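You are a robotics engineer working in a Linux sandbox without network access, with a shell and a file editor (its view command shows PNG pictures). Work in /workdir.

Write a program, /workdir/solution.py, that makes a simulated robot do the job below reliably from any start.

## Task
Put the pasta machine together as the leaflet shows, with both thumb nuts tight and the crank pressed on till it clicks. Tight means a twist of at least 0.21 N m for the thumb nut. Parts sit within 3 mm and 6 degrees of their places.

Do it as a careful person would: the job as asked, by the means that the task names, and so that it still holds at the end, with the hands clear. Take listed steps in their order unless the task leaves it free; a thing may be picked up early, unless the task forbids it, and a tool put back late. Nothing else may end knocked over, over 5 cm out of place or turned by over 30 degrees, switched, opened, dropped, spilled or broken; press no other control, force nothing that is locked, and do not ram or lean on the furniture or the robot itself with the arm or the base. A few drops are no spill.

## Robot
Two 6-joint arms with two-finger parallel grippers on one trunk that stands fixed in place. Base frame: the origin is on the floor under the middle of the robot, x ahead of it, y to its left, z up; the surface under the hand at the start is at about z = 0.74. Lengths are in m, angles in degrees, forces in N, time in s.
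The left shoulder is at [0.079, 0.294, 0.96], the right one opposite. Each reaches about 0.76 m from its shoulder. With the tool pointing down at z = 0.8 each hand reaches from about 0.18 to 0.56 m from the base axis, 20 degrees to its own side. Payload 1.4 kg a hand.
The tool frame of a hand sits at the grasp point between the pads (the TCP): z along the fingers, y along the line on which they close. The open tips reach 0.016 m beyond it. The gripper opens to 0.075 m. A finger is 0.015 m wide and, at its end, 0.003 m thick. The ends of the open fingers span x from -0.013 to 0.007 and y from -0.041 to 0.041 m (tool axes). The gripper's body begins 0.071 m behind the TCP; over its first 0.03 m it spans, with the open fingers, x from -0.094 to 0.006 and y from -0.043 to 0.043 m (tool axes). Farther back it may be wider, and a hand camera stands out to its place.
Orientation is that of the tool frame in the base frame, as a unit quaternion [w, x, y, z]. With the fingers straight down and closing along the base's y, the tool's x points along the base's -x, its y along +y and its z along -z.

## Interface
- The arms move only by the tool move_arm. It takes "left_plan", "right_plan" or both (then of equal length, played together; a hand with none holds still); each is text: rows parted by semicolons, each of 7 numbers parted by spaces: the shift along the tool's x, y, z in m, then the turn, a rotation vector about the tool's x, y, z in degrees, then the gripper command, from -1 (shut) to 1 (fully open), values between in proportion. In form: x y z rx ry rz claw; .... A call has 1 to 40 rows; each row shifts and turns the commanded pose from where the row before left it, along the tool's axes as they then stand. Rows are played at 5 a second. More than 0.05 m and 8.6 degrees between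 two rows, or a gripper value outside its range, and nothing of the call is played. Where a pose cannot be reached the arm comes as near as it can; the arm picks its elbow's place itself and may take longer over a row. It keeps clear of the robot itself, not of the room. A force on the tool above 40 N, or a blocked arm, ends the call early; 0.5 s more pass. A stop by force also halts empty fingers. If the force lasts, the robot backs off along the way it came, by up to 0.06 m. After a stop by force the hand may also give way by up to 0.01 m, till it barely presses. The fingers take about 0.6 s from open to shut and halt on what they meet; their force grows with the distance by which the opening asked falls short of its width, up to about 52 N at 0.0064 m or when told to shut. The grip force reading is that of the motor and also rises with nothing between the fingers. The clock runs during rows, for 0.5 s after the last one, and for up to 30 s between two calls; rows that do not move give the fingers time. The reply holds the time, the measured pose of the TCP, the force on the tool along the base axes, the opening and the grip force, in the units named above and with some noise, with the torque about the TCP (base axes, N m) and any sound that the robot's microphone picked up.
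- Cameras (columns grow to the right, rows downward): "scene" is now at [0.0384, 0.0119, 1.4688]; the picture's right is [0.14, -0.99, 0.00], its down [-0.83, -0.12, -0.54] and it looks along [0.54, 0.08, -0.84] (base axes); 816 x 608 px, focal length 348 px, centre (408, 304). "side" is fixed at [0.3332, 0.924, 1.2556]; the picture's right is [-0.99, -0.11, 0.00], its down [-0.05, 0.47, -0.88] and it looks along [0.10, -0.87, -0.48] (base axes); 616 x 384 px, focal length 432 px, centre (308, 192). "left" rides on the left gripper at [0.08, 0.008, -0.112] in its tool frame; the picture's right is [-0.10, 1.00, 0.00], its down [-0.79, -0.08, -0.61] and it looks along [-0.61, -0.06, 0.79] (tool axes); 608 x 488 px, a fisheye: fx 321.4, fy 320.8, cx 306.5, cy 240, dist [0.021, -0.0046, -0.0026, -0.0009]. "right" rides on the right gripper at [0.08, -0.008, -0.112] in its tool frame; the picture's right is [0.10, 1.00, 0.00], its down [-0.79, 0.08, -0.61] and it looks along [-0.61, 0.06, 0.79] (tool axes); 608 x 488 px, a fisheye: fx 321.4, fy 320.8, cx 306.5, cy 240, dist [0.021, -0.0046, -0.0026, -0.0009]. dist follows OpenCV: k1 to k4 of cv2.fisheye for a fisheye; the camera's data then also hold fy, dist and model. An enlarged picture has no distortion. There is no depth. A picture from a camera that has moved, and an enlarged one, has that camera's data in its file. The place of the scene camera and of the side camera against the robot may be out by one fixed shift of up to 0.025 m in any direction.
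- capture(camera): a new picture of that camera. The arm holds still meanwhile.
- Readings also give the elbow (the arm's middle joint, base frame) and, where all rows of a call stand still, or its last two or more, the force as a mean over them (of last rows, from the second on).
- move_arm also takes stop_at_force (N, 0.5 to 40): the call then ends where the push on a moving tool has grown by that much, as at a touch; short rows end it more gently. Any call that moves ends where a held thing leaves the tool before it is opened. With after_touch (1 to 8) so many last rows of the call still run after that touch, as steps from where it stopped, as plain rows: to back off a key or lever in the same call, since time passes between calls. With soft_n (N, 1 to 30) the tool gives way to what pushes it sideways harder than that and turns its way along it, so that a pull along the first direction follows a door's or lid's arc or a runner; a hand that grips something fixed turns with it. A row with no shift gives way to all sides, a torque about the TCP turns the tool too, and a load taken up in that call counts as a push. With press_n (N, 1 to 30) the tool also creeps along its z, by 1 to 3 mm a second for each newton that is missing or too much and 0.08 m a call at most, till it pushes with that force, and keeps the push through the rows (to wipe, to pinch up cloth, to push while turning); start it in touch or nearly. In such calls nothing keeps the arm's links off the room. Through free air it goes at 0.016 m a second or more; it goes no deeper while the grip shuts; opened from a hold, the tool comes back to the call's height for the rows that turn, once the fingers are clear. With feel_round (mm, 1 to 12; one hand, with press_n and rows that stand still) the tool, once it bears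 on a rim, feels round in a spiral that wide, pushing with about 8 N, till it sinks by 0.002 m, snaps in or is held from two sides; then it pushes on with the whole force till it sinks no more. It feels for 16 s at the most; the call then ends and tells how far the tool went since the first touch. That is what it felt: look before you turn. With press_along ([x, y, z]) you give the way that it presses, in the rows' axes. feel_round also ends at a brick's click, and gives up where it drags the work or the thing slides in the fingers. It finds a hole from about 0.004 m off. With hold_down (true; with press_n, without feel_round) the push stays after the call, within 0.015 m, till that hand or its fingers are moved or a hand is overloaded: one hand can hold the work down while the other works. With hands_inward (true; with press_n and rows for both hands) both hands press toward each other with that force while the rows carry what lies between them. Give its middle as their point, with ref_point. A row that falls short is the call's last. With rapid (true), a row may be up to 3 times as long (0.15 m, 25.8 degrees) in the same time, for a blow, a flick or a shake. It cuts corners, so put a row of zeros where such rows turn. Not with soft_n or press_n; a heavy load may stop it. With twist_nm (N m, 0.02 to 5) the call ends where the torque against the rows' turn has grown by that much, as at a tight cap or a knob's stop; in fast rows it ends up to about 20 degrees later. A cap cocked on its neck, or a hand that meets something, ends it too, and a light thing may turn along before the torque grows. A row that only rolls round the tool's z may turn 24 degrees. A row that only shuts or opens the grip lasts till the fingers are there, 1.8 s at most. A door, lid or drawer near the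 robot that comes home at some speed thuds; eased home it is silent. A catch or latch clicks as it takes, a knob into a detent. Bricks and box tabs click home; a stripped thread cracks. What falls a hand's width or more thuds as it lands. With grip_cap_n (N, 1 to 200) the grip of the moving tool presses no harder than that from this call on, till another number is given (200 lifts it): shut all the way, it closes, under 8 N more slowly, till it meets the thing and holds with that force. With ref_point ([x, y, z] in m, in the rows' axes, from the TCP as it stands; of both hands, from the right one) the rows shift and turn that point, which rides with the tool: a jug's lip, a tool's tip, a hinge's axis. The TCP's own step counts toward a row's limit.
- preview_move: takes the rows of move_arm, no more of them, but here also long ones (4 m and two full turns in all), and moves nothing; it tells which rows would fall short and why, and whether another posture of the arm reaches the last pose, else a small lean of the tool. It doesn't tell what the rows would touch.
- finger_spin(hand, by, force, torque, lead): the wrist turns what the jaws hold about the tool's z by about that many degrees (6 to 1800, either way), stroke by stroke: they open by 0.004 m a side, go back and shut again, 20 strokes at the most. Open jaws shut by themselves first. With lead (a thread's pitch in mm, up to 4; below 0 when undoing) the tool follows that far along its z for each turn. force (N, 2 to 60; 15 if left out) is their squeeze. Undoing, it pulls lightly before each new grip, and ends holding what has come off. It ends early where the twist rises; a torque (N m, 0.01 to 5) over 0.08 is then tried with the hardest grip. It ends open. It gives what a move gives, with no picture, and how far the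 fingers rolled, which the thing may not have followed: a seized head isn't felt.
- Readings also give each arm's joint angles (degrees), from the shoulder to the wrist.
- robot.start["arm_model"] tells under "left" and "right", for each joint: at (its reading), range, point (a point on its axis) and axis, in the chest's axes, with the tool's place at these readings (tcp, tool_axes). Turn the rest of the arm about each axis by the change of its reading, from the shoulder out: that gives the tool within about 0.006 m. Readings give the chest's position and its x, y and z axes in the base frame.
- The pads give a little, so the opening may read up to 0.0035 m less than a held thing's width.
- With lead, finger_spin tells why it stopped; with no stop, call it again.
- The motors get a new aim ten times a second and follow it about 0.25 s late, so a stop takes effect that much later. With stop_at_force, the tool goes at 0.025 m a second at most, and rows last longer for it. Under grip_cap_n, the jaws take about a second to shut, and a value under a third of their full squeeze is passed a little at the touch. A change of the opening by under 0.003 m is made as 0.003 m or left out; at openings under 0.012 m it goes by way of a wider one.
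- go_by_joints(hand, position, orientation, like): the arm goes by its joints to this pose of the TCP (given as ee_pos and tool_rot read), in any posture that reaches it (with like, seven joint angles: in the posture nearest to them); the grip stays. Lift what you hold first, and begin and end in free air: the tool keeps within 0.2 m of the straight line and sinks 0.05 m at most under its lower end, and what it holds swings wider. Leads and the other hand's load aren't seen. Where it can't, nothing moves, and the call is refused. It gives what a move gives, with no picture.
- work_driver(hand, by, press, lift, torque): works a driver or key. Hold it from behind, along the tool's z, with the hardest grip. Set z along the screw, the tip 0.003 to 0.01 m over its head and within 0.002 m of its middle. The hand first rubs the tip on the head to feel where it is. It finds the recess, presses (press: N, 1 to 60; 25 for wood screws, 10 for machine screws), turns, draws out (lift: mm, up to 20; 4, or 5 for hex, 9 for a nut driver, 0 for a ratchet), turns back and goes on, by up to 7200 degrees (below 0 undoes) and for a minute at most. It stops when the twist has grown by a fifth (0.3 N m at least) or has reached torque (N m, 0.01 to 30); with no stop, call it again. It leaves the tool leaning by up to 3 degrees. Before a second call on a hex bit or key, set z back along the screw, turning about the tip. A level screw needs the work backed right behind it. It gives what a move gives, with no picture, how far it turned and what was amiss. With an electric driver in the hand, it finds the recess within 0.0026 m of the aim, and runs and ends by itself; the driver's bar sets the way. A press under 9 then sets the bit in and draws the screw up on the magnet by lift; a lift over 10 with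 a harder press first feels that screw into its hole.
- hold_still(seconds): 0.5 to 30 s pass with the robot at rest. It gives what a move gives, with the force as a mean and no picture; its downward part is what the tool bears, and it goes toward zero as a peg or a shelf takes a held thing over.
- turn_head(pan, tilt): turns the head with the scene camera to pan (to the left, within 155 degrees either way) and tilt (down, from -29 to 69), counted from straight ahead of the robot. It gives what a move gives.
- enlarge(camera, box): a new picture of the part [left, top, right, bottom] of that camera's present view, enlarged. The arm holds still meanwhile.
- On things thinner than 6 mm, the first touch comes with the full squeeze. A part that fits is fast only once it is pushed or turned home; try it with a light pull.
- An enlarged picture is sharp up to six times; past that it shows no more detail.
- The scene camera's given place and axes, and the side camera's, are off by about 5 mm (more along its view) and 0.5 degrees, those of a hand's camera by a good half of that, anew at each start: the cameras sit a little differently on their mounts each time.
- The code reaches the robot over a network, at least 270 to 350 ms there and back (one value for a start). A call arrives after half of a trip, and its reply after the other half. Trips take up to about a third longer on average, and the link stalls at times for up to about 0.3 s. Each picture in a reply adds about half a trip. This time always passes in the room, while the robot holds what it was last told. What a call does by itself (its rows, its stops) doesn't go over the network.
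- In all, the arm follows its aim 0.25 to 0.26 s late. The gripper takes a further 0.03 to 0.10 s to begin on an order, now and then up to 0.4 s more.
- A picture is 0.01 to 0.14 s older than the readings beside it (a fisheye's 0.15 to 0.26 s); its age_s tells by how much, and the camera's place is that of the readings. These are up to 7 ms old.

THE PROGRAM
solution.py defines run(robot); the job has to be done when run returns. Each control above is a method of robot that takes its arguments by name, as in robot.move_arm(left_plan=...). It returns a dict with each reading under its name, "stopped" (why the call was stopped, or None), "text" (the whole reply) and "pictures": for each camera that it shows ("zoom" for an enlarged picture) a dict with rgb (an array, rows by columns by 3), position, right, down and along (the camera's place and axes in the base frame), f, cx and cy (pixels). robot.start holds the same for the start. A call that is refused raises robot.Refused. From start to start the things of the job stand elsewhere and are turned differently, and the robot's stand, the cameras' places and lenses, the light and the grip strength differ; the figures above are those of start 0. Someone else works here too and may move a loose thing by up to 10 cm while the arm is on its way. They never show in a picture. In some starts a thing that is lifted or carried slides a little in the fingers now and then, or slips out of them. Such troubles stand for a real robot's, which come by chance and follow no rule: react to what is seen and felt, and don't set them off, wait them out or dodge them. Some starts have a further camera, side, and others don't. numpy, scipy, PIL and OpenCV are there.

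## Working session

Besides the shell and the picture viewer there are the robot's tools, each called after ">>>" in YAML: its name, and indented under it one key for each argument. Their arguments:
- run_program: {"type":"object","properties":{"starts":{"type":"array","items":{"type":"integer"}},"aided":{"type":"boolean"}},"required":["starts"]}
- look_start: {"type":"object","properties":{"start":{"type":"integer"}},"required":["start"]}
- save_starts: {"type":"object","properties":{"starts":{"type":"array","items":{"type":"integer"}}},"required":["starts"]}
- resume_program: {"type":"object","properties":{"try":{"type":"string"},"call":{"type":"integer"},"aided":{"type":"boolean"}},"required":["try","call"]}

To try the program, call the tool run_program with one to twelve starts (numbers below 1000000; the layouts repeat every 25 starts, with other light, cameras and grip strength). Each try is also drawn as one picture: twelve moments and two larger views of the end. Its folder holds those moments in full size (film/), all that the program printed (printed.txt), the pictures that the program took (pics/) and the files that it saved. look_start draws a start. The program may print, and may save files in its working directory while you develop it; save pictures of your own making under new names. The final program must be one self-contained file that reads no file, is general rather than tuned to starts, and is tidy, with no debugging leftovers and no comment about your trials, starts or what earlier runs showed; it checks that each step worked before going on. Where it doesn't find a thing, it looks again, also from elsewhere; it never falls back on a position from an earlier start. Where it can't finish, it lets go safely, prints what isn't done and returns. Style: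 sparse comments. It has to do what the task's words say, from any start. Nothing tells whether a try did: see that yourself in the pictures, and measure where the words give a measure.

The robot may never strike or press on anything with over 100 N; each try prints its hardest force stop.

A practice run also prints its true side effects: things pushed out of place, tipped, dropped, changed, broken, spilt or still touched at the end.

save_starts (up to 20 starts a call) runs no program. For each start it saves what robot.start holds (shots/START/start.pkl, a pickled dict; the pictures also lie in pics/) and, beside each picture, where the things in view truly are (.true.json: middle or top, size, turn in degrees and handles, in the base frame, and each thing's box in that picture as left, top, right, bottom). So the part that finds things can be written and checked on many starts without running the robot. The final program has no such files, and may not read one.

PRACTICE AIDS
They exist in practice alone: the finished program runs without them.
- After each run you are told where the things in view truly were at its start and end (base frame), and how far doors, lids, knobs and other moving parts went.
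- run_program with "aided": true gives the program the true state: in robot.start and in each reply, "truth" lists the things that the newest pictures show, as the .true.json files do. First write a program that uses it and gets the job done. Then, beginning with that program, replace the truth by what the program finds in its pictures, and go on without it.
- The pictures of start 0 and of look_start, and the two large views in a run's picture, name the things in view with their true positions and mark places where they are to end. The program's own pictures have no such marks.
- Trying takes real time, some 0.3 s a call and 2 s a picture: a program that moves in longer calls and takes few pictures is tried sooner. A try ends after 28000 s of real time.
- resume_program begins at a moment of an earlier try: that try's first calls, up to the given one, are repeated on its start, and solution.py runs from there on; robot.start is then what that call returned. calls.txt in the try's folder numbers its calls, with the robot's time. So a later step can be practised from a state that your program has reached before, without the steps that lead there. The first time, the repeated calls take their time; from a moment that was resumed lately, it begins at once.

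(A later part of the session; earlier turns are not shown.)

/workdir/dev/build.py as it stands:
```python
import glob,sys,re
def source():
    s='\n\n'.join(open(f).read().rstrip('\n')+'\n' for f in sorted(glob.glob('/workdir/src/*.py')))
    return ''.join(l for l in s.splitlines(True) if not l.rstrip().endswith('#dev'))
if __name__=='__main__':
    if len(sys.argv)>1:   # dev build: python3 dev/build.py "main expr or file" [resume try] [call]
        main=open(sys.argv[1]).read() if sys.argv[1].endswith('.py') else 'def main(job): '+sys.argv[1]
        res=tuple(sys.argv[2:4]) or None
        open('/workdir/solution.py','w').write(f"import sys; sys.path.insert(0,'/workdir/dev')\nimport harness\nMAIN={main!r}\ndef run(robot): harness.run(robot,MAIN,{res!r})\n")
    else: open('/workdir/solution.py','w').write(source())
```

```bash
cd /workdir; cat src/70_moves.py src/75_hands.py
```

```text
# ---------------------------------------------------------------- getting about


class Mover:
    """Both arms in the scene: free ways, parking, and calibration on the frame."""

    def __init__(self, robot):
        self.link, self.scene = Link(robot), Scene()
        self.arms = [Arm(self.link, "left"), Arm(self.link, "right")]
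        self.pan = robot.start["head pan, tilt"][0]

    def surroundings(self, arm, place, others=(), **spacing):
        held = [arm.load.part] if arm.load else []
        return np.vstack([self.scene.points(place, *held, **spacing), gather(others, place, 0, 1.2), [(0, 0, 9)]])

    def rooms(self, arm, path, points, openings=None):
        """How far the forearm, the hand and its load keep from things along a path."""
        tools, frames, tree, openings = arm.tool_at(path), arm.chain(path), cKDTree(points), openings or arm.openings()
        room = np.min([tree.query((frames[i] @ np.r_[centre, 1])[:, :3])[0] - r for i, centre, r in BULGES], 0)
        points = points[np.all(np.abs(points - tools[:, :3, 3].mean(0)) < np.ptp(tools[:, :3, 3], axis=0) + 0.25, axis=1)]
        room = np.minimum(room, clearance(tools, *openings, points))
        lowest = extremes(tools, openings[1])[..., 2].min(1)
        if arm.load:
            shape, poses = arm.load.part.kind.shape, tools @ arm.load.pose
            for i, M in enumerate(poses):
                near = points[np.linalg.norm(points - apply(M, shape.middle), axis=1) < shape.size / 2 + 0.03]
                room[i] = min(room[i], shape.distance(apply(inv(M), near)).min(initial=1))
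                lowest[i] = min(lowest[i], apply(M, shape.skin(10 * MM))[:, 2].min())
        return np.minimum(room, lowest - MAT_Z)

    def leeway(self, arm, T, way, points, openings=None):
        """Postures along a straight way from a tool pose, as far as the arm reaches and comes no nearer to things."""
        path, margins = arm.solve(np.array([shift(way * t) @ T for t in np.linspace(0, 1, int(norm(way) / 0.01) + 2)]))
        rooms = self.rooms(arm, path, points, openings)
        good = (margins > min(2, margins[0] - 0.3)) & (rooms > np.minimum(np.maximum.accumulate(rooms), 6 * MM) - 2.5 * MM)
        count = max(np.cumprod(good & (margins > 0.6)).sum(), 1)
        return path[:count], rooms[:count]

    def backed(self, arm, T, way, opening):
        """The posture for a tool pose that is moved along a way as far as may be."""
        arm.joints(T)
        return self.leeway(arm, T, way, self.surroundings(arm, T[:3, 3]), [opening] * 2)[0][-1]

    def withdraw(self, arm, way, within=8 * MM):
        path = self.leeway(arm, arm.pose, way, self.surroundings(arm, arm.pose[:3, 3]), [arm.opening] * 2)[0]
        arm.run(path[1:] if len(path) > 1 else [arm.q], within)

    def way_out(self, arm, q, wanted, others):
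        """A straight way from a posture to where the hand has room, and the room at both its ends."""
        T = arm.tool_at(q)
        points = self.surroundings(arm, T[:3, 3], others, far=0.45)
        best, rooms = q[None], self.rooms(arm, q[None], points)
        sideways = spin(2, np.arange(0, 360, 45))[:, :3, 0]
        for way in unit([Z, -T[:3, 2], Z - T[:3, 2], *(sideways + 1.5 * Z), *(sideways + 0.2 * Z)]):
            if rooms[-1] > wanted - 3 * MM:
                break
            path, found = self.leeway(arm, T, 0.12 * way, points)
            end = np.minimum(found, wanted).argmax() + 1
            if found[end - 1] > rooms[-1] + 2 * MM:
                best, rooms = path[:end], found[:end]
        return best, rooms[0], rooms[-1]

    def move(self, arm, goal, within, others=()):
        """Goes by joints: straight out of and into tight places, and raised as far as it takes to pass over things."""
        wanted, best = 0.024 if arm.calibrated else 0.028, (-np.inf, None)
        (out, _, leaving), (back, there, arriving) = (self.way_out(arm, q, wanted, others) for q in (arm.q, goal))
        if there < 0:
            raise Trouble(f"no room for the {arm.name} arm")
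        ends, points = np.array([out[-1], back[-1]]), self.surroundings(arm, arm.base, others, near=0, far=1.2)
        for rises in sorted(itertools.product((0, 4, 9, 15, 23, 33), repeat=2), key=lambda r: sum(r) + max(r) / 9):
            knots = [ends[0], *(np.clip(q + rise * np.array([0, -1, 0, 1, 0, 0]), arm.low + 3, arm.high - 3) if rise else q
                                for q, rise in zip(ends, rises)), ends[1]]
            path = np.vstack([np.linspace(a, b, int(np.abs((b - a) * [3, 3, 2, 1.2, 1, 1]).max() / 6) + 2)[1:]
                              for a, b in zip(knots, knots[1:])])
            offs = np.linalg.norm(arm.tool_at(path)[:, None, :3, 3] - arm.tool_at(ends)[:, :3, 3], axis=2)
            needed = np.minimum(wanted, (np.array([leaving, arriving]) - 3 * MM + 0.15 * offs).min(1))
            spare = (self.rooms(arm, path, points) - needed).min()
            if spare > best[0]:
                best = (spare, [knots[i] for i in (1, 2) if rises[i - 1]])
            if spare > 0:
                break
        note("way", arm.name, len(out), leaving / MM, len(back), there / MM, arriving / MM, best[0] / MM, len(best[1]))  #dev
        if best[0] < -0.01:
            raise Trouble(f"no free way for the {arm.name} arm")
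        corners = [*out[1:][-1:], *(q for knot in best[1] for q in (knot, knot))]
        arm.run([*out[1:], *corners, back[-1]], within if len(back) == 1 else max(within, 6 * MM))
        if len(back) > 1:
            arm.run(back[-2::-1], within)

    def travel(self, arm, goal, within=6 * MM):
        for other in self.arms:
            if other is not arm:
                self.park(other)
        self.move(arm, goal, within)

    def park(self, arm, bearing=95, fold=(0, 12, 76)):
        goal = np.clip([self.pan + (bearing if arm.name == "left" else -bearing), *fold, 0, 0], arm.low + 6, arm.high - 6)
        if np.abs(goal - arm.q).max() > 8:
            self.move(arm, goal, 0.03)

    def overview(self, take):
        """A picture from the head, and the arms in it; an arm that hides the mats is moved and painted out."""
        for arm in self.arms:
            self.park(arm)
        picture, shown = take(), []
        view = View(picture)
        centre = np.mean(self.scene.mats, 0)[:3, 3] if self.scene.mats else view.on_plane(view.centre, MAT_Z)[0]
        grid = np.stack(np.meshgrid(np.linspace(-0.17, 0.17, 12), np.linspace(-0.46, 0.46, 30), [0]), -1).reshape(-1, 3)
        eye = view.pose[:3, 3]
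        rays = unit(centre + apply(turn(Z, self.pan), grid) - eye)
        for arm in self.arms:
            if np.mean(trace(arm.bodies(), eye, rays)[3] >= 0) < 0.08:
                shown += arm.bodies()
                continue
            hidden = covered(view, arm.bodies()) > 0
            self.park(arm, -60, (27, -25, 72))
            second = take()["rgb"]
            hidden &= covered(view, arm.bodies()) == 0
            gain = np.median(((picture["rgb"][::8, ::8] + 1.0) / (second[::8, ::8] + 1.0)).reshape(-1, 3), 0)
            picture = {**picture, "rgb": np.where(hidden[..., None], np.uint8(np.clip(second * gain, 0, 255)), picture["rgb"])}
        return picture, shown

    def survey(self):
        if self.scene.frame is None:
            self.find_bench()
        corners = np.c_[np.tile(self.scene.region, (2, 1)), np.repeat([TABLE_Z, TABLE_Z + 0.1], 4)]
        picture, arms = self.overview(lambda: stitch(self.link, corners))
        self.scene.read(View(picture, self.scene.white), arms)

    def locate_frame(self):
        scene = self.scene
        for arm in self.arms:
            self.park(arm)
        view = View(self.link.picture("scene"), scene.white).placed(scene.eye)
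        pixels = view.pixels(padded(FRAME, scene.frame, 0.06))
        box = np.clip([*pixels.min(0), *pixels.max(0)], 0, np.tile(view.image.shape[1::-1], 2))
        view = View(self.link.picture("scene", box), scene.white).placed(scene.eye)
        scene.sight_frame(view)
        show("located", view, [(FRAME, scene.frame)], [], scene.frame[:2, 3] / MM, heading(scene.frame[:3, 0]))  #dev

    def find_bench(self):
        first, tilt = self.link.reading["head pan, tilt"]
        for pan in (0, 0, -20, 20, -45, 45):
            if pan:
                self.link.call("turn_head", pan=first + pan, tilt=tilt)
            self.pan, self.scene = first + pan, Scene()
            if self.scene.find_bench(self.overview(lambda: self.link.picture("scene"))[0]):
                self.pan = heading(self.scene.bench[:3, 0])
                return
        raise Trouble("the frame and the mats were not found")

    def views(self, arm, middle, count):
        """Postures, as unlike each other as may be, from which the hand's camera sees a point."""
        random, n = np.random.default_rng(len(self.scene.failures)), 6000
        toward = unit(np.c_[random.uniform(-1.3, 1.3, (n, 2)), -np.ones(n)])
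        distances = random.uniform(0.23, 0.42, n)
        right = unit(np.cross(random.normal(size=(n, 3)), toward))
        cameras = np.tile(np.eye(4), (n, 1, 1))
        cameras[:, :3] = np.stack([right, np.cross(toward, right), toward, middle - toward * distances[:, None]], -1)
        tools = cameras @ spin(0, random.uniform(-28, -12, n)) @ spin(1, random.uniform(-15, 15, n)) @ inv(arm.mount)
        q, margins = arm.solve(tools)
        good = (margins > 12) & (extremes(tools, FULL_GAP)[..., 2].min(1) > TABLE_Z + 0.21) & (lean_of(tools) < 60)
        good &= trace(self.scene.bodies() if count == 1 else [], middle, -toward)[3] < 0
        good[good] = clearance(tools[good], FULL_GAP, FULL_GAP, gather(self.scene.fixtures, middle, 0, 0.6)) > 0.025
        q, chosen = q[good], []
        near = np.exp(-8 * distances[good])
        for _ in range(count if len(q) >= count else 0):
            apart = [np.linalg.norm((q - other) * [2, 1.5, 1.5, 1, 1.3, 0.6], axis=1) for other in chosen]
            chosen.append(q[np.argmax(near * (np.min(apart, 0) if apart else 1 / (9 + lean_of(tools[good]))))])
        return chosen[:1] + sorted(chosen[1:], key=lambda q: q[5])

    def hunt(self, kind):
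        """Looks for a part with the hands' cameras, first where the head's view is blocked."""
        scene, eye, spots = self.scene, self.scene.eye[:3, 3], []
        corner, across, along = scene.region[0], scene.region[1] - scene.region[0], scene.region[3] - scene.region[0]
        for u, v in itertools.product(*(np.linspace(0.07, norm(side) - 0.07, int(norm(side) / 0.17) + 1) for side in (across, along))):
            spot = np.r_[corner + u * unit(across) + v * unit(along), MAT_Z + 0.01]
            ring = np.c_[circle(spot, 0.06), np.full(24, spot[2])]
            hidden = np.mean(trace(scene.bodies(), eye, unit(ring - eye))[3] >= 0)
            spots.append((norm(spot[:2] - scene.region.mean(0)) / 2 - hidden - (scene.floor(spot) > TABLE_Z) / 2, spot))
        scene.phantoms, doubtful = [], []
        for _, spot in sorted(spots, key=lambda entry: entry[0]):
            arms = sorted(self.arms, key=lambda arm: norm(arm.base - spot))
            for arm, q in itertools.islice(((arm, q) for arm in arms for q in self.views(arm, spot, 1)), 1):
                arm.claw = 1.0
                self.travel(arm, q, 0.02)
                view, hand = arm.look(spot + 0.12 * CUBE * (1, 1, 0.2))
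                found = scene.collect(view, kind, 1, circle(spot, 0.14), [hand], least=kind.least)
                show("hunt", view, [part.body for part in found], [hand], kind.name, spot, [part.merit for part in found])  #dev
                if found and found[0].merit > kind.least + 0.08:
                    return
                doubtful += [scene.parts.pop() for _ in found]
        if not doubtful:
            raise Trouble(f"no {kind.name} was found")
        scene.parts.append(max(doubtful, key=lambda part: part.merit))

    def sight(self, arm, view, hand, reach):
        """The frame's pose as a picture from the hand shows it."""
        scene = self.scene
        others = [hand, *(part.body for part in scene.parts if norm(part.middle - scene.frame[:3, 3]) < 0.3)]
        spread = np.repeat([reach / MM, reach / MM / 5], 3)
        found = refine(view, FRAME, scene.frame, spread, others, reach, max(reach / 9, 1.5 * MM))
        return fit(view, FRAME, found.pose, spread, others, MM, anchor=scene.frame) if reach > 0.012 else found

    def calibrate(self, arm):
        scene, sights, arm.errors = self.scene, [], np.zeros(15)
        arm.tints = arm.tints or [scene.white / scene.white[1]]
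        for q in self.views(arm, apply(scene.frame, FRAME.middle), 8):
            self.travel(arm, q, 0.02)
            self.link.call("hold_still", seconds=0.5)
            view, hand = arm.look(apply(scene.frame, FRAME.corners))
            found = self.sight(arm, view, hand, 0.045 if len(sights) < 4 else 0.015)
            show("cal", view, [(FRAME, found.pose)], [hand], found.support, gap(found.pose, scene.frame))  #dev
            if found.support > 0.4:
                sights.append((arm.q, inv(view.pose) @ found.pose))
                misses = arm.calibrate(sights, FRAME, scene.frame)
        arm.calibrated = len(sights) >= 5 and np.median(np.linalg.norm(misses, axis=1)) < 4
        note("calibrated", arm.name, len(sights), arm.errors[:3] / MM, arm.errors[3:9], arm.errors[9:] / MM, sights and np.linalg.norm(misses, axis=1))  #dev
        if not arm.calibrated:
            scene.failures.append(arm.pose)
            raise Trouble(f"the {arm.name} hand's camera does not agree with the head's")

    def balance(self, arm, view, others):
        """Sets a picture's white by the mats in it, and keeps their tint for the hand's other pictures."""
        size = view.image.shape[1::-1]
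        pixels = np.stack(np.meshgrid(*(np.linspace(8, n - 8, 24) for n in size)), -1).reshape(-1, 2)
        seen = view.shows(pixels) & (self.scene.floor(view.on_plane(pixels, MAT_Z), 0.012) > TABLE_Z)
        seen &= trace(others, view.pose[:3, 3], view.rays(pixels))[3] < 0
        if seen.sum() > 100:
            view.white = np.median(view.colours(pixels[seen]), 0) + 1
            arm.tints.append(view.white / view.white[1])
# ---------------------------------------------------------------- taking, laying down, and sliding the frame

Load = namedtuple("Load", "part pose width grip origin")


def padded(shape, M, margin):
    return apply(M, shape.corners + margin * np.sign(shape.corners - shape.middle))


def in_view(view, shape, M, near, others):
    """How much of a shape's outline, as the bodies near it leave it, is not hidden by the others too."""
    return len(outline(view, shape, M, near + others).points) / max(len(outline(view, shape, M, near).points), 1)


def spiral(number, normal=Z):
    """Points of an even spiral in the plane through y across a normal."""
    return np.sqrt(number) * (np.cross(normal, Y) * np.cos(2.4 * number) + Y * np.sin(2.4 * number))


class Handler(Mover):
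    def neighbours(self, part, radius=0.16):
        return [(shape, M) for shape, M in self.scene.bodies(part)
                if shape.bound.distance(apply(inv(M), [part.middle]))[0] < radius]

    def spot(self, arm, part):
        """Looks at a loose part from the hand, corrects its pose, and tells whether it was there."""
        kind, shape, scene = part.kind, part.kind.shape, self.scene
        view, hand = arm.look(padded(shape, part.pose, 0.012))
        others = [hand, *self.neighbours(part)]
        self.balance(arm, view, [part.body, *others])
        found = refine(view, shape, part.pose, (12, 12, 2, 6, 6, 8), others, 0.018, enough=0.55)
        merit, M = merit_of(view, shape, found, others), found.pose
        pixel = view.pixels(apply(M, shape.middle))[0]
        for enough, tilt, slanted, margin in ((0.7, 8, False, 0.07), (0.5, 15, True, 0.12)):
            if merit < enough:
                rival, N = identify(view, kind, pixel, scene.floor, others, tilt, slanted)
                merit, M = (rival, N) if rival > merit + margin else (merit, M)
        show("spot", view, [(shape, M)], others, kind.name, merit, found.support, (apply(M, shape.middle) - part.middle) / MM, gap(kind.nearest(M, part.pose), part.pose)[1])  #dev
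        if merit < kind.least or (merit < 0.45 and mistaken(view, kind, merit, M, scene.floor, others)):
            return False
        part.pose, part.merit = scene.settled(kind, kind.nearest(M, part.pose), view.pose[:3, 3]), merit
        return True

    def take(self, arm, part, grip, T):
        """Looks at a part, takes it by the grip of this number near the tool pose T, and lifts it."""
        width = GRIPS[part.kind.name].widths[grip]
        arm.claw = 1.0
        self.travel(arm, self.backed(arm, T, -STAND_OFF * T[:3, 2], width + TAKE_GAP), 4 * MM)
        if not self.spot(arm, part):
            self.scene.phantoms.append((part.kind, part.middle))
            raise Trouble(f"the {part.kind.name} is not where it was seen")
        options = takings(self.scene, [arm], part)
        apart = np.linalg.norm((options.tools - T)[:, :3, :3], axis=(1, 2))
        costs = np.where((options.index == grip) & (apart < 0.6), options.rated[0] + 4 * apart, np.inf)
        if not np.isfinite(costs.min(initial=np.inf)) or gap(options.tools[costs.argmin()], T)[0] > 0.02:
            raise Trouble(f"the {part.kind.name} lies otherwise than planned for")
        T, like = options.tools[costs.argmin()], options.parts[costs.argmin()]
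        openings = np.minimum(width + TAKE_GAP + np.arange(0, 15, 2) * MM, FULL_GAP)
        tools, skin = np.array([T] * len(openings)), apply(part.pose, part.kind.shape.skin(2 * MM))
        rooms = [clearance(tools, openings, openings, points) for points in (skin, self.scene.points(part.middle, part))]
        arm.set_opening(openings[np.argmax(np.minimum(np.min(rooms, 0), 6 * MM))])
        arm.go(T @ shift(-0.022 * Z), 1.5 * MM)
        self.grasp(arm, part, T, width)
        part.pose, tool = like, arm.pose
        held = self.squared(inv(tool) @ like, inv(GRIPS[part.kind.name].tools[grip]))
        arm.load = Load(part, held, arm.opening, grip, like)
        self.withdraw(arm, LIFT * Z, 4 * MM)
        note("lifted", arm.opening / MM, arm.sag, arm.value("ft_force"))  #dev
        self.study_load(arm, first=True)
        M, skin = tool @ arm.load.pose, part.kind.shape.skin()
        arm.load = arm.load._replace(origin=shift(Z * (apply(like, skin)[:, 2].min() - apply(M, skin)[:, 2].min())) @ M)

    def grasp(self, arm, part, T, width):
        arm.go(T, 1.2 * MM, 0.008)
        note("at grip", untwist(inv(T) @ arm.pose)[:3] / MM, arm.sag)  #dev
        arm.grip(0)
        note("gripped", arm.opening / MM, width / MM, untwist(inv(T) @ arm.pose)[:3] / MM)  #dev
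        if not -5 * MM < arm.opening - width < 2.5 * MM:
            self.let_go(arm, width + TAKE_GAP)
            raise Trouble(f"the {part.kind.name} was not gripped")

    @staticmethod
    def squared(held, planned):
        """A part's pose in the hand, once the fingers have turned and centred it."""
        M = swing(held[:3, :3] @ planned[1, :3], Y) @ held
        return shift(-apply(M, inv(planned)[:3, 3])[1] * Y) @ M

    def check_load(self, arm):
        part = arm.load.part
        if arm.opening < arm.load.width - 3.5 * MM:
            arm.load = None
            self.scene.parts.remove(part)
            raise Trouble(f"the {part.kind.name} has slipped out of the hand")
        part.pose = arm.pose @ arm.load.pose

    def study_load(self, arm, view=None, bodies=(), first=False):
        """Measures how the part sits in the hand; its distance counts for less where it is partly hidden."""
        self.check_load(arm)
        part, held = arm.load[:2]
        shape, hand = part.kind.shape, [(hand_shape(arm.opening), UPRIGHT)]
        view = view or arm.look(padded(shape, arm.pose @ held, 5 * MM))[0]
        view, others = view.placed(inv(arm.pose) @ view.pose), [(other, inv(arm.pose) @ M) for other, M in bodies]
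        found = refine(view, shape, held, (3, 1, 3, 2, 6, 2), hand + others, 6 * MM, MM, enough=0.55)
        M, middle, share = part.kind.nearest(found.pose, held), apply(held, shape.middle), in_view(view, shape, held, hand, others)
        change, ray = apply(M, shape.middle) - middle, unit(middle - view.pose[:3, 3])
        trust = 1 if first else share ** 2 if norm(np.cross(change, ray)) > 1.5 * MM else share ** 4 / 2
        show("held", view, [(shape, found.pose)], hand + others, part.kind.name, found.support, change / MM, np.degrees(logm(M @ inv(held))), share, trust)  #dev
        if found.support > 0.25:
            arm.load = arm.load._replace(pose=shift((min(trust, 1) - 1) * (change @ ray) * ray) @ M)
        self.check_load(arm)

    def let_go(self, arm, opening, back=0.045):
        """Opens the hand and draws it back."""
        if arm.load:
            arm.load.part.pose = arm.pose @ arm.load.pose
        arm.load = None
        arm.grip(opening)
        self.withdraw(arm, -back * arm.pose[:3, 2])

    def lay(self, arm, M):
        """Lays the held part down at the pose M, or a little beside it if it comes to rest too high there."""
        part = arm.load.part
        self.travel(arm, self.backed(arm, M @ inv(arm.load.pose), LIFT * Z, arm.opening))
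        self.study_load(arm)
        for misses in range(8):
            N = shift(1.6 * MM * spiral(misses)) @ M
            T = N @ inv(arm.load.pose)
            arm.go(shift(8 * MM * Z) @ T, 1.5 * MM, 0.012)
            arm.touch(T, -Z, 4 * MM)
            self.check_load(arm)
            note("laid", misses, (arm.pose - T)[:3, 3] / MM)  #dev
            if (arm.pose - T)[2, 3] < (3 if part.kind.round else 5) * MM:
                self.let_go(arm, arm.load.width + TAKE_GAP, STAND_OFF)
                part.pose = N
                return
        self.withdraw(arm, LIFT * Z)
        raise Trouble(f"the {part.kind.name} does not come to rest")

    def put_back(self, arm):
        """Lays the held part down where it was taken from; if that fails, chooses a bare spot for the next try."""
        self.check_load(arm)
        part, _, _, grip, origin = arm.load
        try:
            self.lay(arm, origin)
        except Trouble:
            holds = np.full((len(self.arms), len(GRIPS[part.kind.name].costs)), np.inf)
            holds[self.arms.index(arm), grip] = 0
            leg = leg_aside(self.scene, self.arms, part, holds, holds, [origin[:3, 3]]) if arm.load else None
            if leg and np.isfinite(leg.cost):
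                arm.load = arm.load._replace(origin=leg.depot.parts[leg.depot.best(leg.hold)])
            raise

    def set_down(self, arm):
        """Lowers the held part until it rests on something, and lets go."""
        T = arm.pose
        while T[2, 3] > TABLE_Z and (arm.pose - T)[2, 3] < 5 * MM and arm.solve(shift(-0.01 * Z) @ T)[1] > 1:
            T = shift(-0.01 * Z) @ T
            arm.follow(arm.joints([T]))
        self.let_go(arm, arm.load.width + TAKE_GAP)

    def check_frame(self, arm, reach=0.02):
        """Corrects the frame's pose by a picture from the hand."""
        view, hand = arm.look(padded(FRAME, self.scene.frame, 0))
        found = self.sight(arm, view, hand, reach)
        show("frame", view, [(FRAME, found.pose)], [hand], found.support, gap(found.pose, self.scene.frame))  #dev
        if found.support < 0.3:
            raise Trouble("the frame is not where it was")
        self.scene.set_frame(found.pose)

    def pull(self, arm, hold, poses):
        """Grips a side plate and slides the frame through some poses."""
        scene = self.scene
        arm.claw = 1.0
        T = scene.frame @ hold
        self.travel(arm, self.backed(arm, T, 0.085 * Z, 0.034))
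        self.check_frame(arm)
        T = scene.frame @ hold
        arm.set_opening(0.034)
        arm.go(shift(0.04 * Z) @ T, 3 * MM)
        arm.go(T, 2 * MM)
        arm.grip(0)
        try:
            if not 7 * MM < arm.opening < 15 * MM:
                raise Trouble("the frame was not gripped")
            self.drag(arm, poses, np.array([-np.sign(hold[0, 3]) * FRAME.hi[0], 0, 0]))
        finally:
            arm.follow([arm.q] * 2)
            arm.grip(0.034)
            self.withdraw(arm, 0.07 * Z)
        self.locate_frame()

    def drag(self, arm, poses, heel):
        """Takes most of the weight off the gripped side, so that the frame slides on its far edge, the heel."""
        scene, held = self.scene, inv(arm.pose) @ self.scene.frame
        poses = [blend(poses[max(i - 1, 0)], poses[i + 1], 0.5) for i in range(1, len(poses) - 1)] + [poses[-1]]
        lift, pull, done, still = 11.0, 5.0, 0, 0
        for _ in range(2 * len(poses) + 6):
            chunk, before = np.array(poses[done:done + 3]), scene.frame
            moves = np.diff([apply(M, heel) for M in (before, *chunk)], axis=0)
            forces = [[(lift * Z, np.zeros(3)), (pull * move / max(norm(move), 0.01), apply(held, heel))] for move in moves]
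            stopped = arm.follow(arm.joints(chunk @ inv(held)), forces)
            yaw = turn(Z, heading(arm.pose[:3, 1]) - heading(inv(held)[:3, 1]))
            scene.set_frame(shift(arm.pose[:3, 3]) @ yaw @ shift(-inv(held)[:3, 3]))
            rise = arm.pose[2, 3] - TABLE_Z - inv(held)[2, 3]
            lag = (apply(chunk[-1], heel) - apply(scene.frame, heel)) @ unit(moves[-1])
            distance, degrees = gap(scene.frame, chunk[-1])
            note("pulled", done, len(poses), distance / MM, degrees, rise / MM, lag / MM, lift, pull, arm.opening / MM, arm.value("ft_force"), stopped)  #dev
            still = still + 1 if norm(apply(before, heel) - apply(scene.frame, heel)) < MM else 0
            if stopped or distance > 0.07 or still > 4:
                break
            lift = np.clip(lift + np.clip((3 * MM - rise) * 300, -2, 1), 5, 14)
            pull = np.clip(pull + 100 * lag, 2, 9)
            if done + 3 >= len(poses) and distance < 0.012 and degrees < 5:
                return
            done = min(done + (3 if distance < 0.025 and degrees < 15 else 2 if distance < 0.04 else 0), len(poses) - 1)
        if gap(scene.frame, poses[-1])[0] > 0.02:
            raise Trouble("the frame sticks")
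```

```bash
cd /workdir; cat src/80_fit.py src/90_job.py
```

```text
# ---------------------------------------------------------------- putting a part into its seat

def landmarks(arm, machine, F, place, others):
    """Points round a place in the machine, and the nearest of its edges that the hand's camera sees."""
    lens = arm.lens.placed(arm.camera_at(arm.q))
    points = outline(lens, machine, F, [(hand_shape(arm.opening), arm.pose), *others], step=8).points
    nearest = np.argsort(np.linalg.norm(points - place, axis=1))[:70]
    return apply(F, np.vstack([place + 0.025 * CUBE, points[nearest]]))


class Approach:
    """A held part on its way into a seat, with the frame as this hand's camera places it."""

    def __init__(self, job, arm, seat, option):
        self.job, self.arm, self.seat, self.frame = job, arm, seat, job.scene.frame
        self.tool, self.like, self.load = seat.options.tools[option], seat.options.parts[option], arm.load

    @property
    def place(self):
        return self.seat.kind.nearest(self.like, self.tool @ self.load.pose)

    def aim(self, distance, aside=np.zeros(3), yaw=0):
        """The tool pose that holds the part at a distance from its seat."""
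        turned = turn(self.seat.way, yaw, self.like[:3, 3])
        return self.frame @ shift(self.seat.way * distance + aside) @ turned @ self.place @ inv(self.load.pose)

    def offset(self):
        """How far the part is from its seat along the way in, and how far to the side."""
        away = (inv(self.frame) @ self.arm.pose @ self.load.pose)[:3, 3] - self.like[:3, 3]
        return away @ self.seat.way, away - (away @ self.seat.way) * self.seat.way

    def look(self, first=False):
        """Measures anew where the machine stands and how the part sits in the hand."""
        arm, part = self.arm, self.arm.load.part
        machine, others = self.job.scene.machine(self.frame)
        around = landmarks(arm, machine, self.frame, self.seat.back(self.seat.entry)[:3, 3], [part.body, *others])
        view, hand = arm.look(np.vstack([around, padded(part.kind.shape, arm.pose @ arm.load.pose, 5 * MM)]))
        self.job.study_load(arm, view, [(machine, self.frame), *others])
        self.load, doubt = arm.load, 1 + lean_of(arm.pose) / 20
        spread = np.r_[8, 8, doubt, [0.3 * doubt] * 2, 1.5] if first else doubt * np.array([0.5, 0.5, 0.3, 0.1, 0.1, 0.3])
        reach = 0.015 if first else 3 * MM
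        found = refine(view, machine, self.frame, spread, [hand, part.body, *others], reach, 1.2 * MM, 0.3 * first)
        seat = self.seat.pose[:3, 3]  #dev
        show("aim", view, [(machine, found.pose), part.body], [hand, *others], found.support, (apply(found.pose, seat) - apply(self.frame, seat)) / MM, np.degrees(logm(found.pose @ inv(self.frame))))  #dev
        if found.support > 0.25:
            self.frame = found.pose
        elif first:
            raise Trouble("the frame is not where it was")

    def line_up(self):
        job, arm, entry = self.job, self.arm, self.seat.entry
        job.travel(arm, job.backed(arm, self.aim(entry + 0.014), 0.025 * Z, arm.opening), 3 * MM)
        self.look(True)
        job.scene.set_frame(self.frame)
        arm.go(self.aim(entry + 0.014), 1.5 * MM)
        arm.go(self.aim(entry + 6 * MM), MM, 0.004, 2)
        note("hover", self.offset()[0] / MM, self.offset()[1] / MM, arm.sag)  #dev
        self.look()
        mark(job, "hover", approach=self)  #dev

    def advance(self, *legs, step=0.004, push=0):
        poses, path = [self.arm.pose, *(self.aim(*leg) for leg in legs)], []
        for start, end in zip(poses, poses[1:]):
            path += list(self.arm.straight(end, step, start))
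        force = (-push * self.frame[:3, :3] @ self.seat.way, self.load.pose[:3, 3])
        stopped = self.arm.follow(path, [[force]] * len(path))
        self.job.check_load(self.arm)
        if stopped:
            raise Trouble(f"the {self.arm.name} arm was stopped: {stopped}")
        return self.offset()

    def shove(self, level, aside):
        """Bears on the part a little harder, and rocks it."""
        round_about = [aside + 3 * MM * unit(spiral(i, self.seat.way)) for i in range(1, 5)]
        return self.advance(*((level - 3 * MM, side) for side in (*round_about, aside)), step=0.008, push=3)

    def feed(self, level):
        """Pushes the part in gently; where it is caught, shoves it, or lifts it and tries a little to the side."""
        stroke, misses, lag, home = 8 * MM, 0, np.zeros(3), 1.2 * self.seat.stop + 2.2 * MM
        for _ in range(19):
            aside, yaw = 0.62 * MM * spiral(misses, self.seat.way), 0.3 * np.sqrt(misses) * np.sin(1.7 * misses)
            goal, lifts = max(level - stroke, -5 * MM), [(level + 5 * MM, aside + lag, yaw)] * (stroke < 0.01)
            level, landed = self.advance(*lifts, (goal, aside + lag, yaw))
            note("peck", misses, goal / MM, "->", level / MM, aside / MM, landed / MM, np.degrees(logm(inv(self.frame) @ self.arm.pose @ self.arm.load.pose @ inv(self.place))))  #dev
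            caught = level > goal + 3.5 * MM
            if level < home + 2 * MM or (caught and misses % 2):
                before, (level, beside) = level, self.shove(level, landed)
                note("shove", level / MM, beside / MM)  #dev
                if level < before - 4 * MM:
                    caught, lag = False, beside - aside
            if level < home or (caught and misses % 4 == 3):
                near = level < home  #dev
                self.look()
                level = self.offset()[0]
                note("home?" if near else "level", level / MM, self.offset()[1] / MM)  #dev
                if level < home + 0.6 * MM:
                    return
            stroke, misses = 7 * MM if caught else 0.018, misses + caught
            lag = lag + 0.4 * caught * np.clip(aside - landed, -1.5 * MM, 1.5 * MM)
        raise Trouble(f"the {self.seat.label} does not go in")

    def thread(self):
        """Sets a nut on its stud and turns it a little, until a light pull no longer lifts it."""
        above = self.seat.entry + 4 * MM
        start, end = max(((12, -12), (24, 0), (0, -24), (4, -4)), key=lambda yaws: min(3, *self.arm.solve(
            np.array([self.aim(above, yaw=yaw) for yaw in yaws]))[1]))
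        for misses in range(12):
            aside = 0.8 * MM * spiral(misses)
            down = self.advance((above, aside, start), (MM, aside, start), (MM, aside, end), step=0.003)[0]
            up = self.advance((down + 9 * MM, aside, end))[0]
            note("thread", misses, down / MM, up / MM, self.offset()[1] / MM)  #dev
            if up < down + 3.5 * MM and down < self.seat.entry - 2 * MM:
                return
            if misses % 3 == 2:
                self.look()
        raise Trouble(f"the {self.seat.label} does not take")

    def insert(self, begun):
        """Feeds the part in, if need be a second time; a part that slips out here may still be in its seat."""
        for last in (False, True):
            if last or not begun:
                self.line_up()
            try:
                if self.seat.kind.name == "nut":
                    return self.thread()
                return self.feed(min(self.offset()[0], self.seat.entry + MM))
            except Trouble:
                if not self.arm.load:
                    self.job.scene.parts.append(self.load.part)
                    return
                self.advance((self.seat.entry + 0.014, self.offset()[1]))
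                if last:
                    raise


class Fitter(Handler):
    def mount(self, arm, seat, option):
        """Puts the held part into its seat, lets go and looks; if it is not home, takes it once more."""
        approach, part, clicks = Approach(self, arm, seat, option), arm.load.part, self.link.clicks
        for again in (False, True):
            approach.insert(again)
            load, arm.load, crank = approach.load, None, seat.kind.name == "crank"
            arm.follow([arm.q])
            part.seat, seat.part = seat.pose if crank else approach.place, part
            seat.fast = not seat.stop or (crank and self.link.clicks > clicks)
            self.scene.set_frame(approach.frame)
            self.let_go(arm, 0.04 if crank else load.width + FREE_GAP + MM)
            G, M = self.confirm(arm, seat)
            if again or seat.stop or seat.holds(M, part.seat):
                return
            note("AGAIN", seat.label)  #dev
            self.grasp(arm, part, G @ M @ inv(load.pose), load.width + 2 * MM)
            part.seat, seat.part, seat.fast = None, None, False
            arm.load, approach.frame = load, G

    def confirm(self, arm, seat):
        """Inspects a fitted part, if need be from farther off; a seat that is plainly empty counts as empty again."""
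        expected = seat.stop * (not seat.fast)
        for back in (0, 0.04):
            if back:
                self.withdraw(arm, -back * arm.pose[:3, 2])
            G, M, support = self.inspect(arm, seat, expected)
            if support > 0.33:
                return G, M
        if support < 0.22:
            self.scene.parts.remove(seat.part)
            seat.part, seat.fast = None, False
            raise Trouble(f"the {seat.label} is not in its seat")
        return G, seat.part.seat

    def inspect(self, arm, seat, expected=0.0):
        """The frame's pose and a fitted part's pose in it by the hand's camera, and their support (NaN if hidden)."""
        part, shape, F = seat.part, seat.kind.shape, self.scene.frame
        machine, others = self.scene.machine(F, part)
        crank = seat.kind.name == "crank"
        places, play = shift(seat.way * expected) @ part.seat @ spin(0, np.arange(0, 360, 30 if crank else 360)), 1 + crank
        around = landmarks(arm, machine, F, seat.pose[:3, 3], [(shape, F @ places[0]), *others])
        view, hand = arm.look(np.vstack([around, *(padded(shape, F @ place, 5 * MM) for place in places)]))
        spread = (3, 3, play ** 2 / 2, 0.2, 0.2, 1)
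        G = refine(view, machine, F, spread, [hand, (shape, F @ places[0]), *others], 5 * MM * play, 1.2 * MM).pose
        others, fits = [hand, (machine, G), *self.scene.machine(G, part)[1]], []
        for place in places:
            fits.append(refine(view, shape, G @ place, play * np.r_[1.5, 1.5, 2.5, 3, 3, 3], others, 6 * MM * play, MM, 0.4))
            if fits[-1].support > 0.35:
                break
        found = max(fits, key=lambda found: found.support)
        M = seat.kind.nearest(inv(G) @ found.pose, part.seat)
        show("seated", view, [(shape, found.pose), (machine, G)], [hand, *others[2:]], seat.label, found.support, (M - part.seat)[:3, 3] / MM, np.degrees(logm(M @ inv(part.seat))), in_view(view, shape, G @ places[0], [], others))  #dev
        return G, M, found.support if in_view(view, shape, G @ places[0], [], others) > 0.2 else np.nan

    def stroke_for(self, seat):
        """The arm, and the tool poses in the frame, for the longest stroke that turns a nut clockwise."""
        scene, best = self.scene, (0, None, None)
        points = scene.points(apply(scene.frame, seat.pose[:3, 3]), seat.part)
        for G, width, _ in grips_at((0, 0, 11.5), Y, 27, np.arange(-45, 46, 7.5), {10: 0}):
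            G = shift(max(3.5 * MM - extremes(G[None], width)[0, :8, 2].min(), 0) * Z) @ G
            tools = seat.pose @ spin(2, np.arange(0, -360, -7.5)) @ G
            free = clearance(scene.frame @ tools, width, width + 0.016, points) > 2 * MM
            for arm in self.arms:
                ok = np.tile(free & (arm.solve(scene.frame @ tools)[1] > 4), 2)
                for good, run in itertools.groupby(range(len(ok)), ok.__getitem__):
                    run = np.array(list(run)) % len(tools)
                    worth = good * min(len(run), 27) * (1 - lean_of(G) / 90) / (1 + norm(arm.pose[:3, 3] - seat.part.middle))
                    if worth > best[0] and len(run) > 2:
                        best = (worth, arm, tools[run[max(len(run) - 27, 0) // 2:][:27]])
        if best[1] is None:
            raise Trouble(f"no hand can turn the {seat.label}")
        return best[1:]

    def tighten(self, seat):
        """Runs a nut down stroke by stroke, until the wrist's give shows about 0.45 N m or the fingers slip."""
        arm, tools = self.stroke_for(seat)
        wide, middle = 0.043, len(tools) // 2
        note("stroke", arm.name, len(tools) * 7.5, lean_of(tools[0]))  #dev
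        arm.set_opening(wide)
        self.travel(arm, self.backed(arm, self.scene.frame @ tools[middle], 0.04 * Z, wide), 3 * MM)
        G, M, support = self.inspect(arm, seat, 3 * MM)
        centre = np.clip((M - seat.pose)[:3, 3], -MM, MM) * (X + Y) * (support > 0.35)
        path = arm.joints(G @ shift(centre) @ tools)
        arm.go(arm.tool_at(path[middle]), step=0.012)
        at, turned, strained, torque, peak = middle, 0, 0, 0.0, 0.0
        while turned < 2900 and strained < 150 and peak < 0.45:
            arm.run(path[at::-1], 1.5 * MM, 2)
            arm.grip(0)
            if not 0.022 < arm.opening < 0.030:
                self.let_go(arm, wide)
                raise Trouble(f"the {seat.label} was not gripped")
            at = 0
            while at < len(path) - 1 and strained < 150 and peak < 0.45:
                steps = path[at + 1:at + (3 if torque > 0.15 else 6)]
                arm.follow(steps)
                at, turned, torque = at + len(steps), turned + 7.5 * len(steps), arm.twist() / -tools[0, 2, 2]
                note("turn", turned, torque, arm.opening / MM, arm.value("ft_torque")[2], (arm.pose - arm.tool_at(path[at]))[:3, 3] / MM)  #dev
                if turned > 900 or torque > 0.3:
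                    peak, strained = max(peak, torque), strained + 7.5 * len(steps) * bool(strained or torque > 0.22)
            arm.grip(wide)
        self.let_go(arm, wide)
        _, M, support = self.inspect(arm, seat)
        note("tightened", turned, strained, peak)  #dev
        if peak < 0.3 or (support > 0.35 and (M - seat.pose)[2, 3] > 3.8 * MM):
            raise Trouble(f"the {seat.label} is not tight")
        seat.fast = True

    def poke(self, pokes, arm, others=()):
        """The cost of the arm's best way to push, and its tool pose in the frame."""
        scene, F = self.scene, self.scene.frame
        tools, costs = F @ pokes.tools, pokes.costs(arm, F[None])[0]
        around = gather([*scene.fixtures, *(part.body for part in scene.loose()), *others], F[:3, 3], 0, 0.6, scene.cloth)
        few = np.argsort(costs + scene.shunned(tools))[:min(np.isfinite(costs).sum(), 60)]
        for rank, i in enumerate(few):
            bodies = arm.bodies(arm.solve(tools[i])[0])[1:]
            room = min(shape.distance(apply(inv(M), around)).min() for shape, M in bodies)
            if room > (0.04 if others else 0.012):
                return costs[i] + rank / 20, pokes.tools[i]
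        return np.inf, None

    def brace(self, arm, other):
        """Holds the machine down with the shut fingers, if they can get at it beside the other arm."""
        tool = self.poke(BRACES, arm, other.bodies())[1]
        if tool is None:
            return False
        T = self.scene.frame @ tool
        arm.set_opening(0)
        self.move(arm, self.backed(arm, T, 0.03 * Z, 0), 2 * MM, other.bodies())
        arm.touch(T, -Z, 6 * MM)
        q = arm.q
        for share in (0.5, 1):
            stopped = arm.bear(q, share * BRACES.force)
            note("brace", arm.name, share, stopped, (arm.pose - T)[:3, 3] / MM, arm.value("ft_force"))  #dev
        return True

    def ease(self, arm, away):
        arm.follow(np.linspace(arm.command - arm.sag, arm.q, 5)[1:])
        self.withdraw(arm, 0.035 * away)

    def press(self, seat):
        """Pushes the crank on with the finger tips, ever harder, until it clicks."""
        scene, clicks = self.scene, self.link.clicks
        ways = [self.poke(PRESSES, arm) for arm in self.arms]
        side = int(np.argmin([cost for cost, _ in ways]))
        arm, other, tool = self.arms[side], self.arms[1 - side], ways[side][1]
        if tool is None:
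            raise Trouble("no hand can press the crank on")
        scene.failures.append(scene.frame @ tool)
        arm.claw = 1.0
        self.travel(arm, self.backed(arm, scene.frame @ shift(seat.stop * X) @ tool, 0.04 * scene.frame[:3, 0], 0), 3 * MM)
        G = self.confirm(arm, seat)[0]
        out, braced = G[:3, 0], False
        T = shift(out * seat.stop) @ G @ tool
        arm.grip(0)
        arm.go(shift(0.012 * out) @ T, 1.5 * MM, 0.012)
        arm.touch(T, -out, 6 * MM)
        try:
            braced, q = self.brace(other, arm), arm.q
            for force in range(6, 46, 3):
                stopped = arm.bear(q, -force * out)
                moved = (arm.pose - T)[:3, 3] @ G[:3, :3]
                note("press", force, stopped, moved / MM, self.link.clicks, arm.value("ft_force") @ G[:3, :3], (arm.command - arm.read))  #dev
                if self.link.clicks > clicks or stopped or norm(moved[1:]) > 9 * MM or moved[0] < -0.025:
                    break
        finally:
            self.ease(arm, out)
            if braced:
                self.ease(other, Z)
        arm.grip(FULL_GAP)
        _, M, support = self.inspect(arm, seat)
        if self.link.clicks == clicks and not (support > 0.35 and (M - seat.pose)[0, 3] < 2.5 * MM):
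            raise Trouble("the crank has not clicked")
        seat.fast = True
# ---------------------------------------------------------------- the job

class Job(Fitter):
    def __init__(self, robot):
        super().__init__(robot)
        self.steps, self.surveyed, self.placed = rated_steps(), False, False

    def open_seats(self):
        return [[seat for seat in step if not seat.fast] for step in self.steps if not all(seat.fast for seat in step)]

    def empty_seats(self):
        return [seat for step in self.steps for seat in step if seat.part is None]

    def place_frame(self):
        """Slides the frame to where the hands can best reach the seats that are still empty."""
        for _ in range(6):
            slides = Slides(self.scene, self.arms)
            leg = next(slides.legs(slides.best(self.empty_seats())), None)
            if leg is None:
                break
            self.pull(*leg)
            mark(self, "pulled")  #dev
        self.placed = True

    def goal(self, seat, part):
        """The ways to hold a part before its seat, with regard to what stands round the frame."""
        scene = self.scene
        options, away = seat.options.moved(scene.frame), scene.frame[:3, :3] @ seat.run_up
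        around = [*scene.fixtures, *(other.body for other in scene.loose() if other is not part)]
        points = gather(around, apply(scene.frame, seat.pose[:3, 3]), 0, 0.27, scene.cloth)
        room = np.minimum(*(clearance(shift(k * away) @ options.tools, options.widths, options.widths, points) for k in (0, 1)))
        options.costs = options.costs + room_costs(room, 8 * MM) + scene.shunned(options.tools)
        return options.rate(self.arms, away)

    def carry(self, part, start, leg, seat=None, goal=None):
        arm, tool = self.arms[leg.hold[0]], start.tools[start.best(leg.hold)]
        try:
            self.take(arm, part, leg.hold[1], tool)
            mark(self, "taken")  #dev
            onward = leg.depot or goal
            option = onward.best(leg.hold)
            tool = onward.tools[option]
            self.lay(arm, onward.parts[option]) if leg.depot else self.mount(arm, seat, option)
        except Trouble:
            self.scene.failures.append(tool)
            raise
        mark(self, "laid" if leg.depot else seat.label)  #dev

    def advance(self, seats):
        """Takes a part for one of these seats, and fits it or lays it down on its way there."""
        scene, plans = self.scene, []
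        for part in scene.loose():
            goals = [(seat, self.goal(seat, part)) for seat in seats if seat.kind is part.kind]
            start = takings(scene, self.arms, part) if goals else None
            plans += [((start.holds + goal.holds).min(), part, start, seat, goal) for seat, goal in goals]
        plans.sort(key=lambda plan: plan[0])
        for _, part, start, seat, goal in plans:
            if np.isfinite(start.holds.min() + goal.holds.min()):
                leg = first_leg(scene, self.arms, part, start.holds, goal.holds)
                note("plan", seat.label, part.middle, leg.cost, leg.hold, leg.depot is not None)  #dev
                if np.isfinite(leg.cost):
                    return self.carry(part, start, leg, seat, goal)
        for _, part, start, seat, goal in plans:
            if not np.isfinite(start.holds.min()) and self.clear_round(part):
                return
        unseen = [seat.kind for seat in seats if not scene.loose(seat.kind)]
        if unseen:
            return self.hunt(unseen[0])
        self.placed = False
        raise Trouble(f"no way to fit the {seats[0].label}")

    def clear_round(self, part):
        """Lays another part aside that keeps the hands from this one."""
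        scene = self.scene
        for other in sorted(scene.loose(), key=lambda other: norm(other.middle - part.middle))[1:5]:
            without = copy.copy(scene)
            without.parts = [p for p in scene.parts if p is not other]
            if np.isfinite(takings(without, self.arms, part).holds.min()):
                start = takings(scene, self.arms, other)
                goal = np.min([self.goal(seat, other).holds for seat in self.empty_seats() if seat.kind is other.kind], 0)
                leg = leg_aside(scene, self.arms, other, start.holds, goal, [part.middle])
                note("aside", other.kind.name, leg.cost, leg.hold)  #dev
                if np.isfinite(leg.cost):
                    self.carry(other, start, leg)
                    return True
        return False

    def proceed(self):
        """Does the next thing that the state of the job asks for."""
        seats = self.open_seats()[0]
        slack = [seat for seat in seats if seat.part]
        for arm in self.arms:
            if arm.load:
                return self.put_back(arm)
        if not self.surveyed:
            self.survey()
            self.surveyed = True
        for arm in self.arms:
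            if not arm.calibrated:
                self.calibrate(arm)
                mark(self, "calibrated")  #dev
        if not self.placed:
            self.place_frame()
        elif not slack:
            self.advance(seats)
        elif slack[0].kind.name == "nut":
            self.tighten(slack[0])
            mark(self, "tightened")  #dev
        else:
            self.press(slack[0])

    def assemble(self):
        setbacks, left = 0, None
        while self.open_seats() and setbacks < 12:
            try:
                self.proceed()
            except Exception as trouble:
                print(f"Setback: {trouble}.")
                note("SETBACK", trouble if isinstance(trouble, Trouble) else __import__("traceback").format_exc())  #dev
                setbacks, self.surveyed = setbacks + 1, False
            if left != sum(map(len, self.open_seats())):
                setbacks, left = 0, sum(map(len, self.open_seats()))

    def retire(self):
        """Lays down what is held and takes the hands away."""
        for arm in self.arms:
            for action in (self.put_back, self.put_back, self.set_down, self.park):
                try:
                    if arm.load or action == self.park:
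                        action(arm)
                except Exception as trouble:
                    print(f"Setback: {trouble}.")


def run(robot):
    job = Job(robot)
    job.assemble()
    job.retire()
    undone = [seat.label for seat in itertools.chain(*job.open_seats())]
    print("Not done: " + ", ".join(undone) + "." if undone else "The pasta machine is assembled.")
```

```bash
cd /workdir; python3 dev/build.py "job.assemble(); job.retire(); note('UNDONE',[s.label for st in job.open_seats() for s in st])"; cat solution.py; cat dev/harness.py; df -h /workdir | tail -1; du -sh runs
```

```text
import sys; sys.path.insert(0,'/workdir/dev')
import harness
MAIN="def main(job): job.assemble(); job.retire(); note('UNDONE',[s.label for st in job.open_seats() for s in st])"
def run(robot): harness.run(robot,MAIN,None)
import os; os.environ.setdefault('OPENBLAS_NUM_THREADS','1'); os.environ.setdefault('OMP_NUM_THREADS','1')
import lib, traceback, resource
from lib import *
cv2.setNumThreads(1)
S=dict(n=0,t=0,k=0); T0=time.time()
def fmt(x):
    if isinstance(x,(float,np.floating)): return f'{x:.4g}' if abs(x)<.1 else f'{x:.2f}'
    if isinstance(x,np.ndarray): return '['+' '.join(f'{v:.2f}' if isinstance(v,(float,np.floating)) else str(v) for v in x.ravel())+']'
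    if isinstance(x,(tuple,list)): return '('+' '.join(map(fmt,x))+')'
    return str(x)
def note(*a): LOG.write(f"{S['n']} "+' '.join(map(fmt,a))+'\n'); LOG.flush()
def show(name,view,items,others=(),*a):
    note('SEE',name,*a); k=min(1.5,800/max(view.image.shape))
    cv2.imwrite(f"see/{S['n']:04d}_{name}.jpg",draw(view,items,k,others,.75)[...,::-1])
    pickle.dump(dict(pose=view.pose,white=view.white,items=items,others=list(others),pic=S.get('pic')),open(f"see/{S['n']:04d}_{name}.pkl",'wb'))
def show_survey(sc,v):
    note('SURVEY',sc.frame[:2,3]*1e3,heading(sc.frame[:3,0]),*[f'{p.kind.name[:4]}{p.merit:.2f}' for p in sc.loose()])
    im=draw(v,[p.body for p in sc.parts]+[(FRAME,sc.frame)],.75,sc.fixtures,.75); cv2.imwrite(f"see/{S['n']:04d}_survey.jpg",im[...,::-1])
def mark(job,label='',**k):
    note('MARK',label,f"t={S['t']:.0f} real={time.time()-T0:.0f} cpu={time.process_time():.0f}"); pickle.dump((job,k),open(f"ck/{S['n']}.pkl",'wb'))
def track(a):
    with open('track.pkl','ab') as f: pickle.dump(dict(n=S['n'],t=S['t'],name=a.name,cmd=a.command.copy(),read=a.read.copy(),q=a.q,pose=a.pose,sag=a.sag.copy(),w=np.r_[a.value('ft_force'),a.value('ft_torque')],gap=a.opening,grip=float(a.value('finger_force'))),f)
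lib.track=track
lib.note,lib.show,lib.show_survey,lib.mark=note,show,show_survey,mark
class Counting:
    def __init__(s,rb): s.rb=rb; s.start=rb.start; s.Refused=rb.Refused
    def __getattr__(s,name):
        f=getattr(s.rb,name)
        def g(**k):
            S['n']+=1
            try: r=f(**k)
            except s.rb.Refused as e: note('REFUSED',name,e); raise
            S['t']=r.get('time',S['t']); S['r']=r
            if r.get('pictures') and name in('capture','enlarge'):
                p=dict(list(r['pictures'].values())[0]); p['rgb']=cv2.imencode('.png',p['rgb'],[cv2.IMWRITE_PNG_COMPRESSION,1])[1]; pickle.dump(p,open(f"raw/{S['n']}.pkl",'wb')); S['pic']=S['n']
            RAW.write(f"{S['n']} {name} { {a:(b if not isinstance(b,str) else b.count(';')+1) for a,b in k.items()} } | "+' '.join(f'{a}={r[a]}' for a in r if a not in KNOWN and r[a] is not None)+'\n'); RAW.flush()
            return r
        return g
KNOWN={'text','pictures','arm_model','truth','chest position','chest axes','head pan, tilt'}|{f'{h}_{k}' for h in('left','right') for k in('ee_pos','tool_rot','ft_force','ft_torque','finger_gap','finger_force','joint angles','elbow')}
def run(robot,main,resume):
    global LOG,RAW
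    for d in('see','ck','raw'): os.makedirs(d,exist_ok=True)
    LOG=open('log.txt','w'); RAW=open('raw.txt','w'); rb=Counting(robot); copyreg.pickle(Counting,lambda c:(int,(0,))); extra={}
    if resume:
        S['n']=int(resume[1]); job,extra=load(f'/workdir/runs/{resume[0]}/ck/{resume[1]}.pkl'); job.link.robot=rb; job.__class__=getattr(lib,'Job',lib.Handler)
    else: job=getattr(lib,'Job',lib.Handler)(rb)
    g=dict(vars(lib)); g.update(extra); g['S']=S; exec(main,g)
    try: g['main'](job)
    except Exception: note(traceback.format_exc()); print(traceback.format_exc()[-700:])
    (note if os.path.exists(f"ck/{S['n']}.pkl") else mark)(*(() if os.path.exists(f"ck/{S['n']}.pkl") else (job,)),'end'); note('mem',resource.getrusage(resource.RUSAGE_SELF).ru_maxrss//1024)
/dev/vda        252G  8.5G   73G  11% /
5.8G	runs
```

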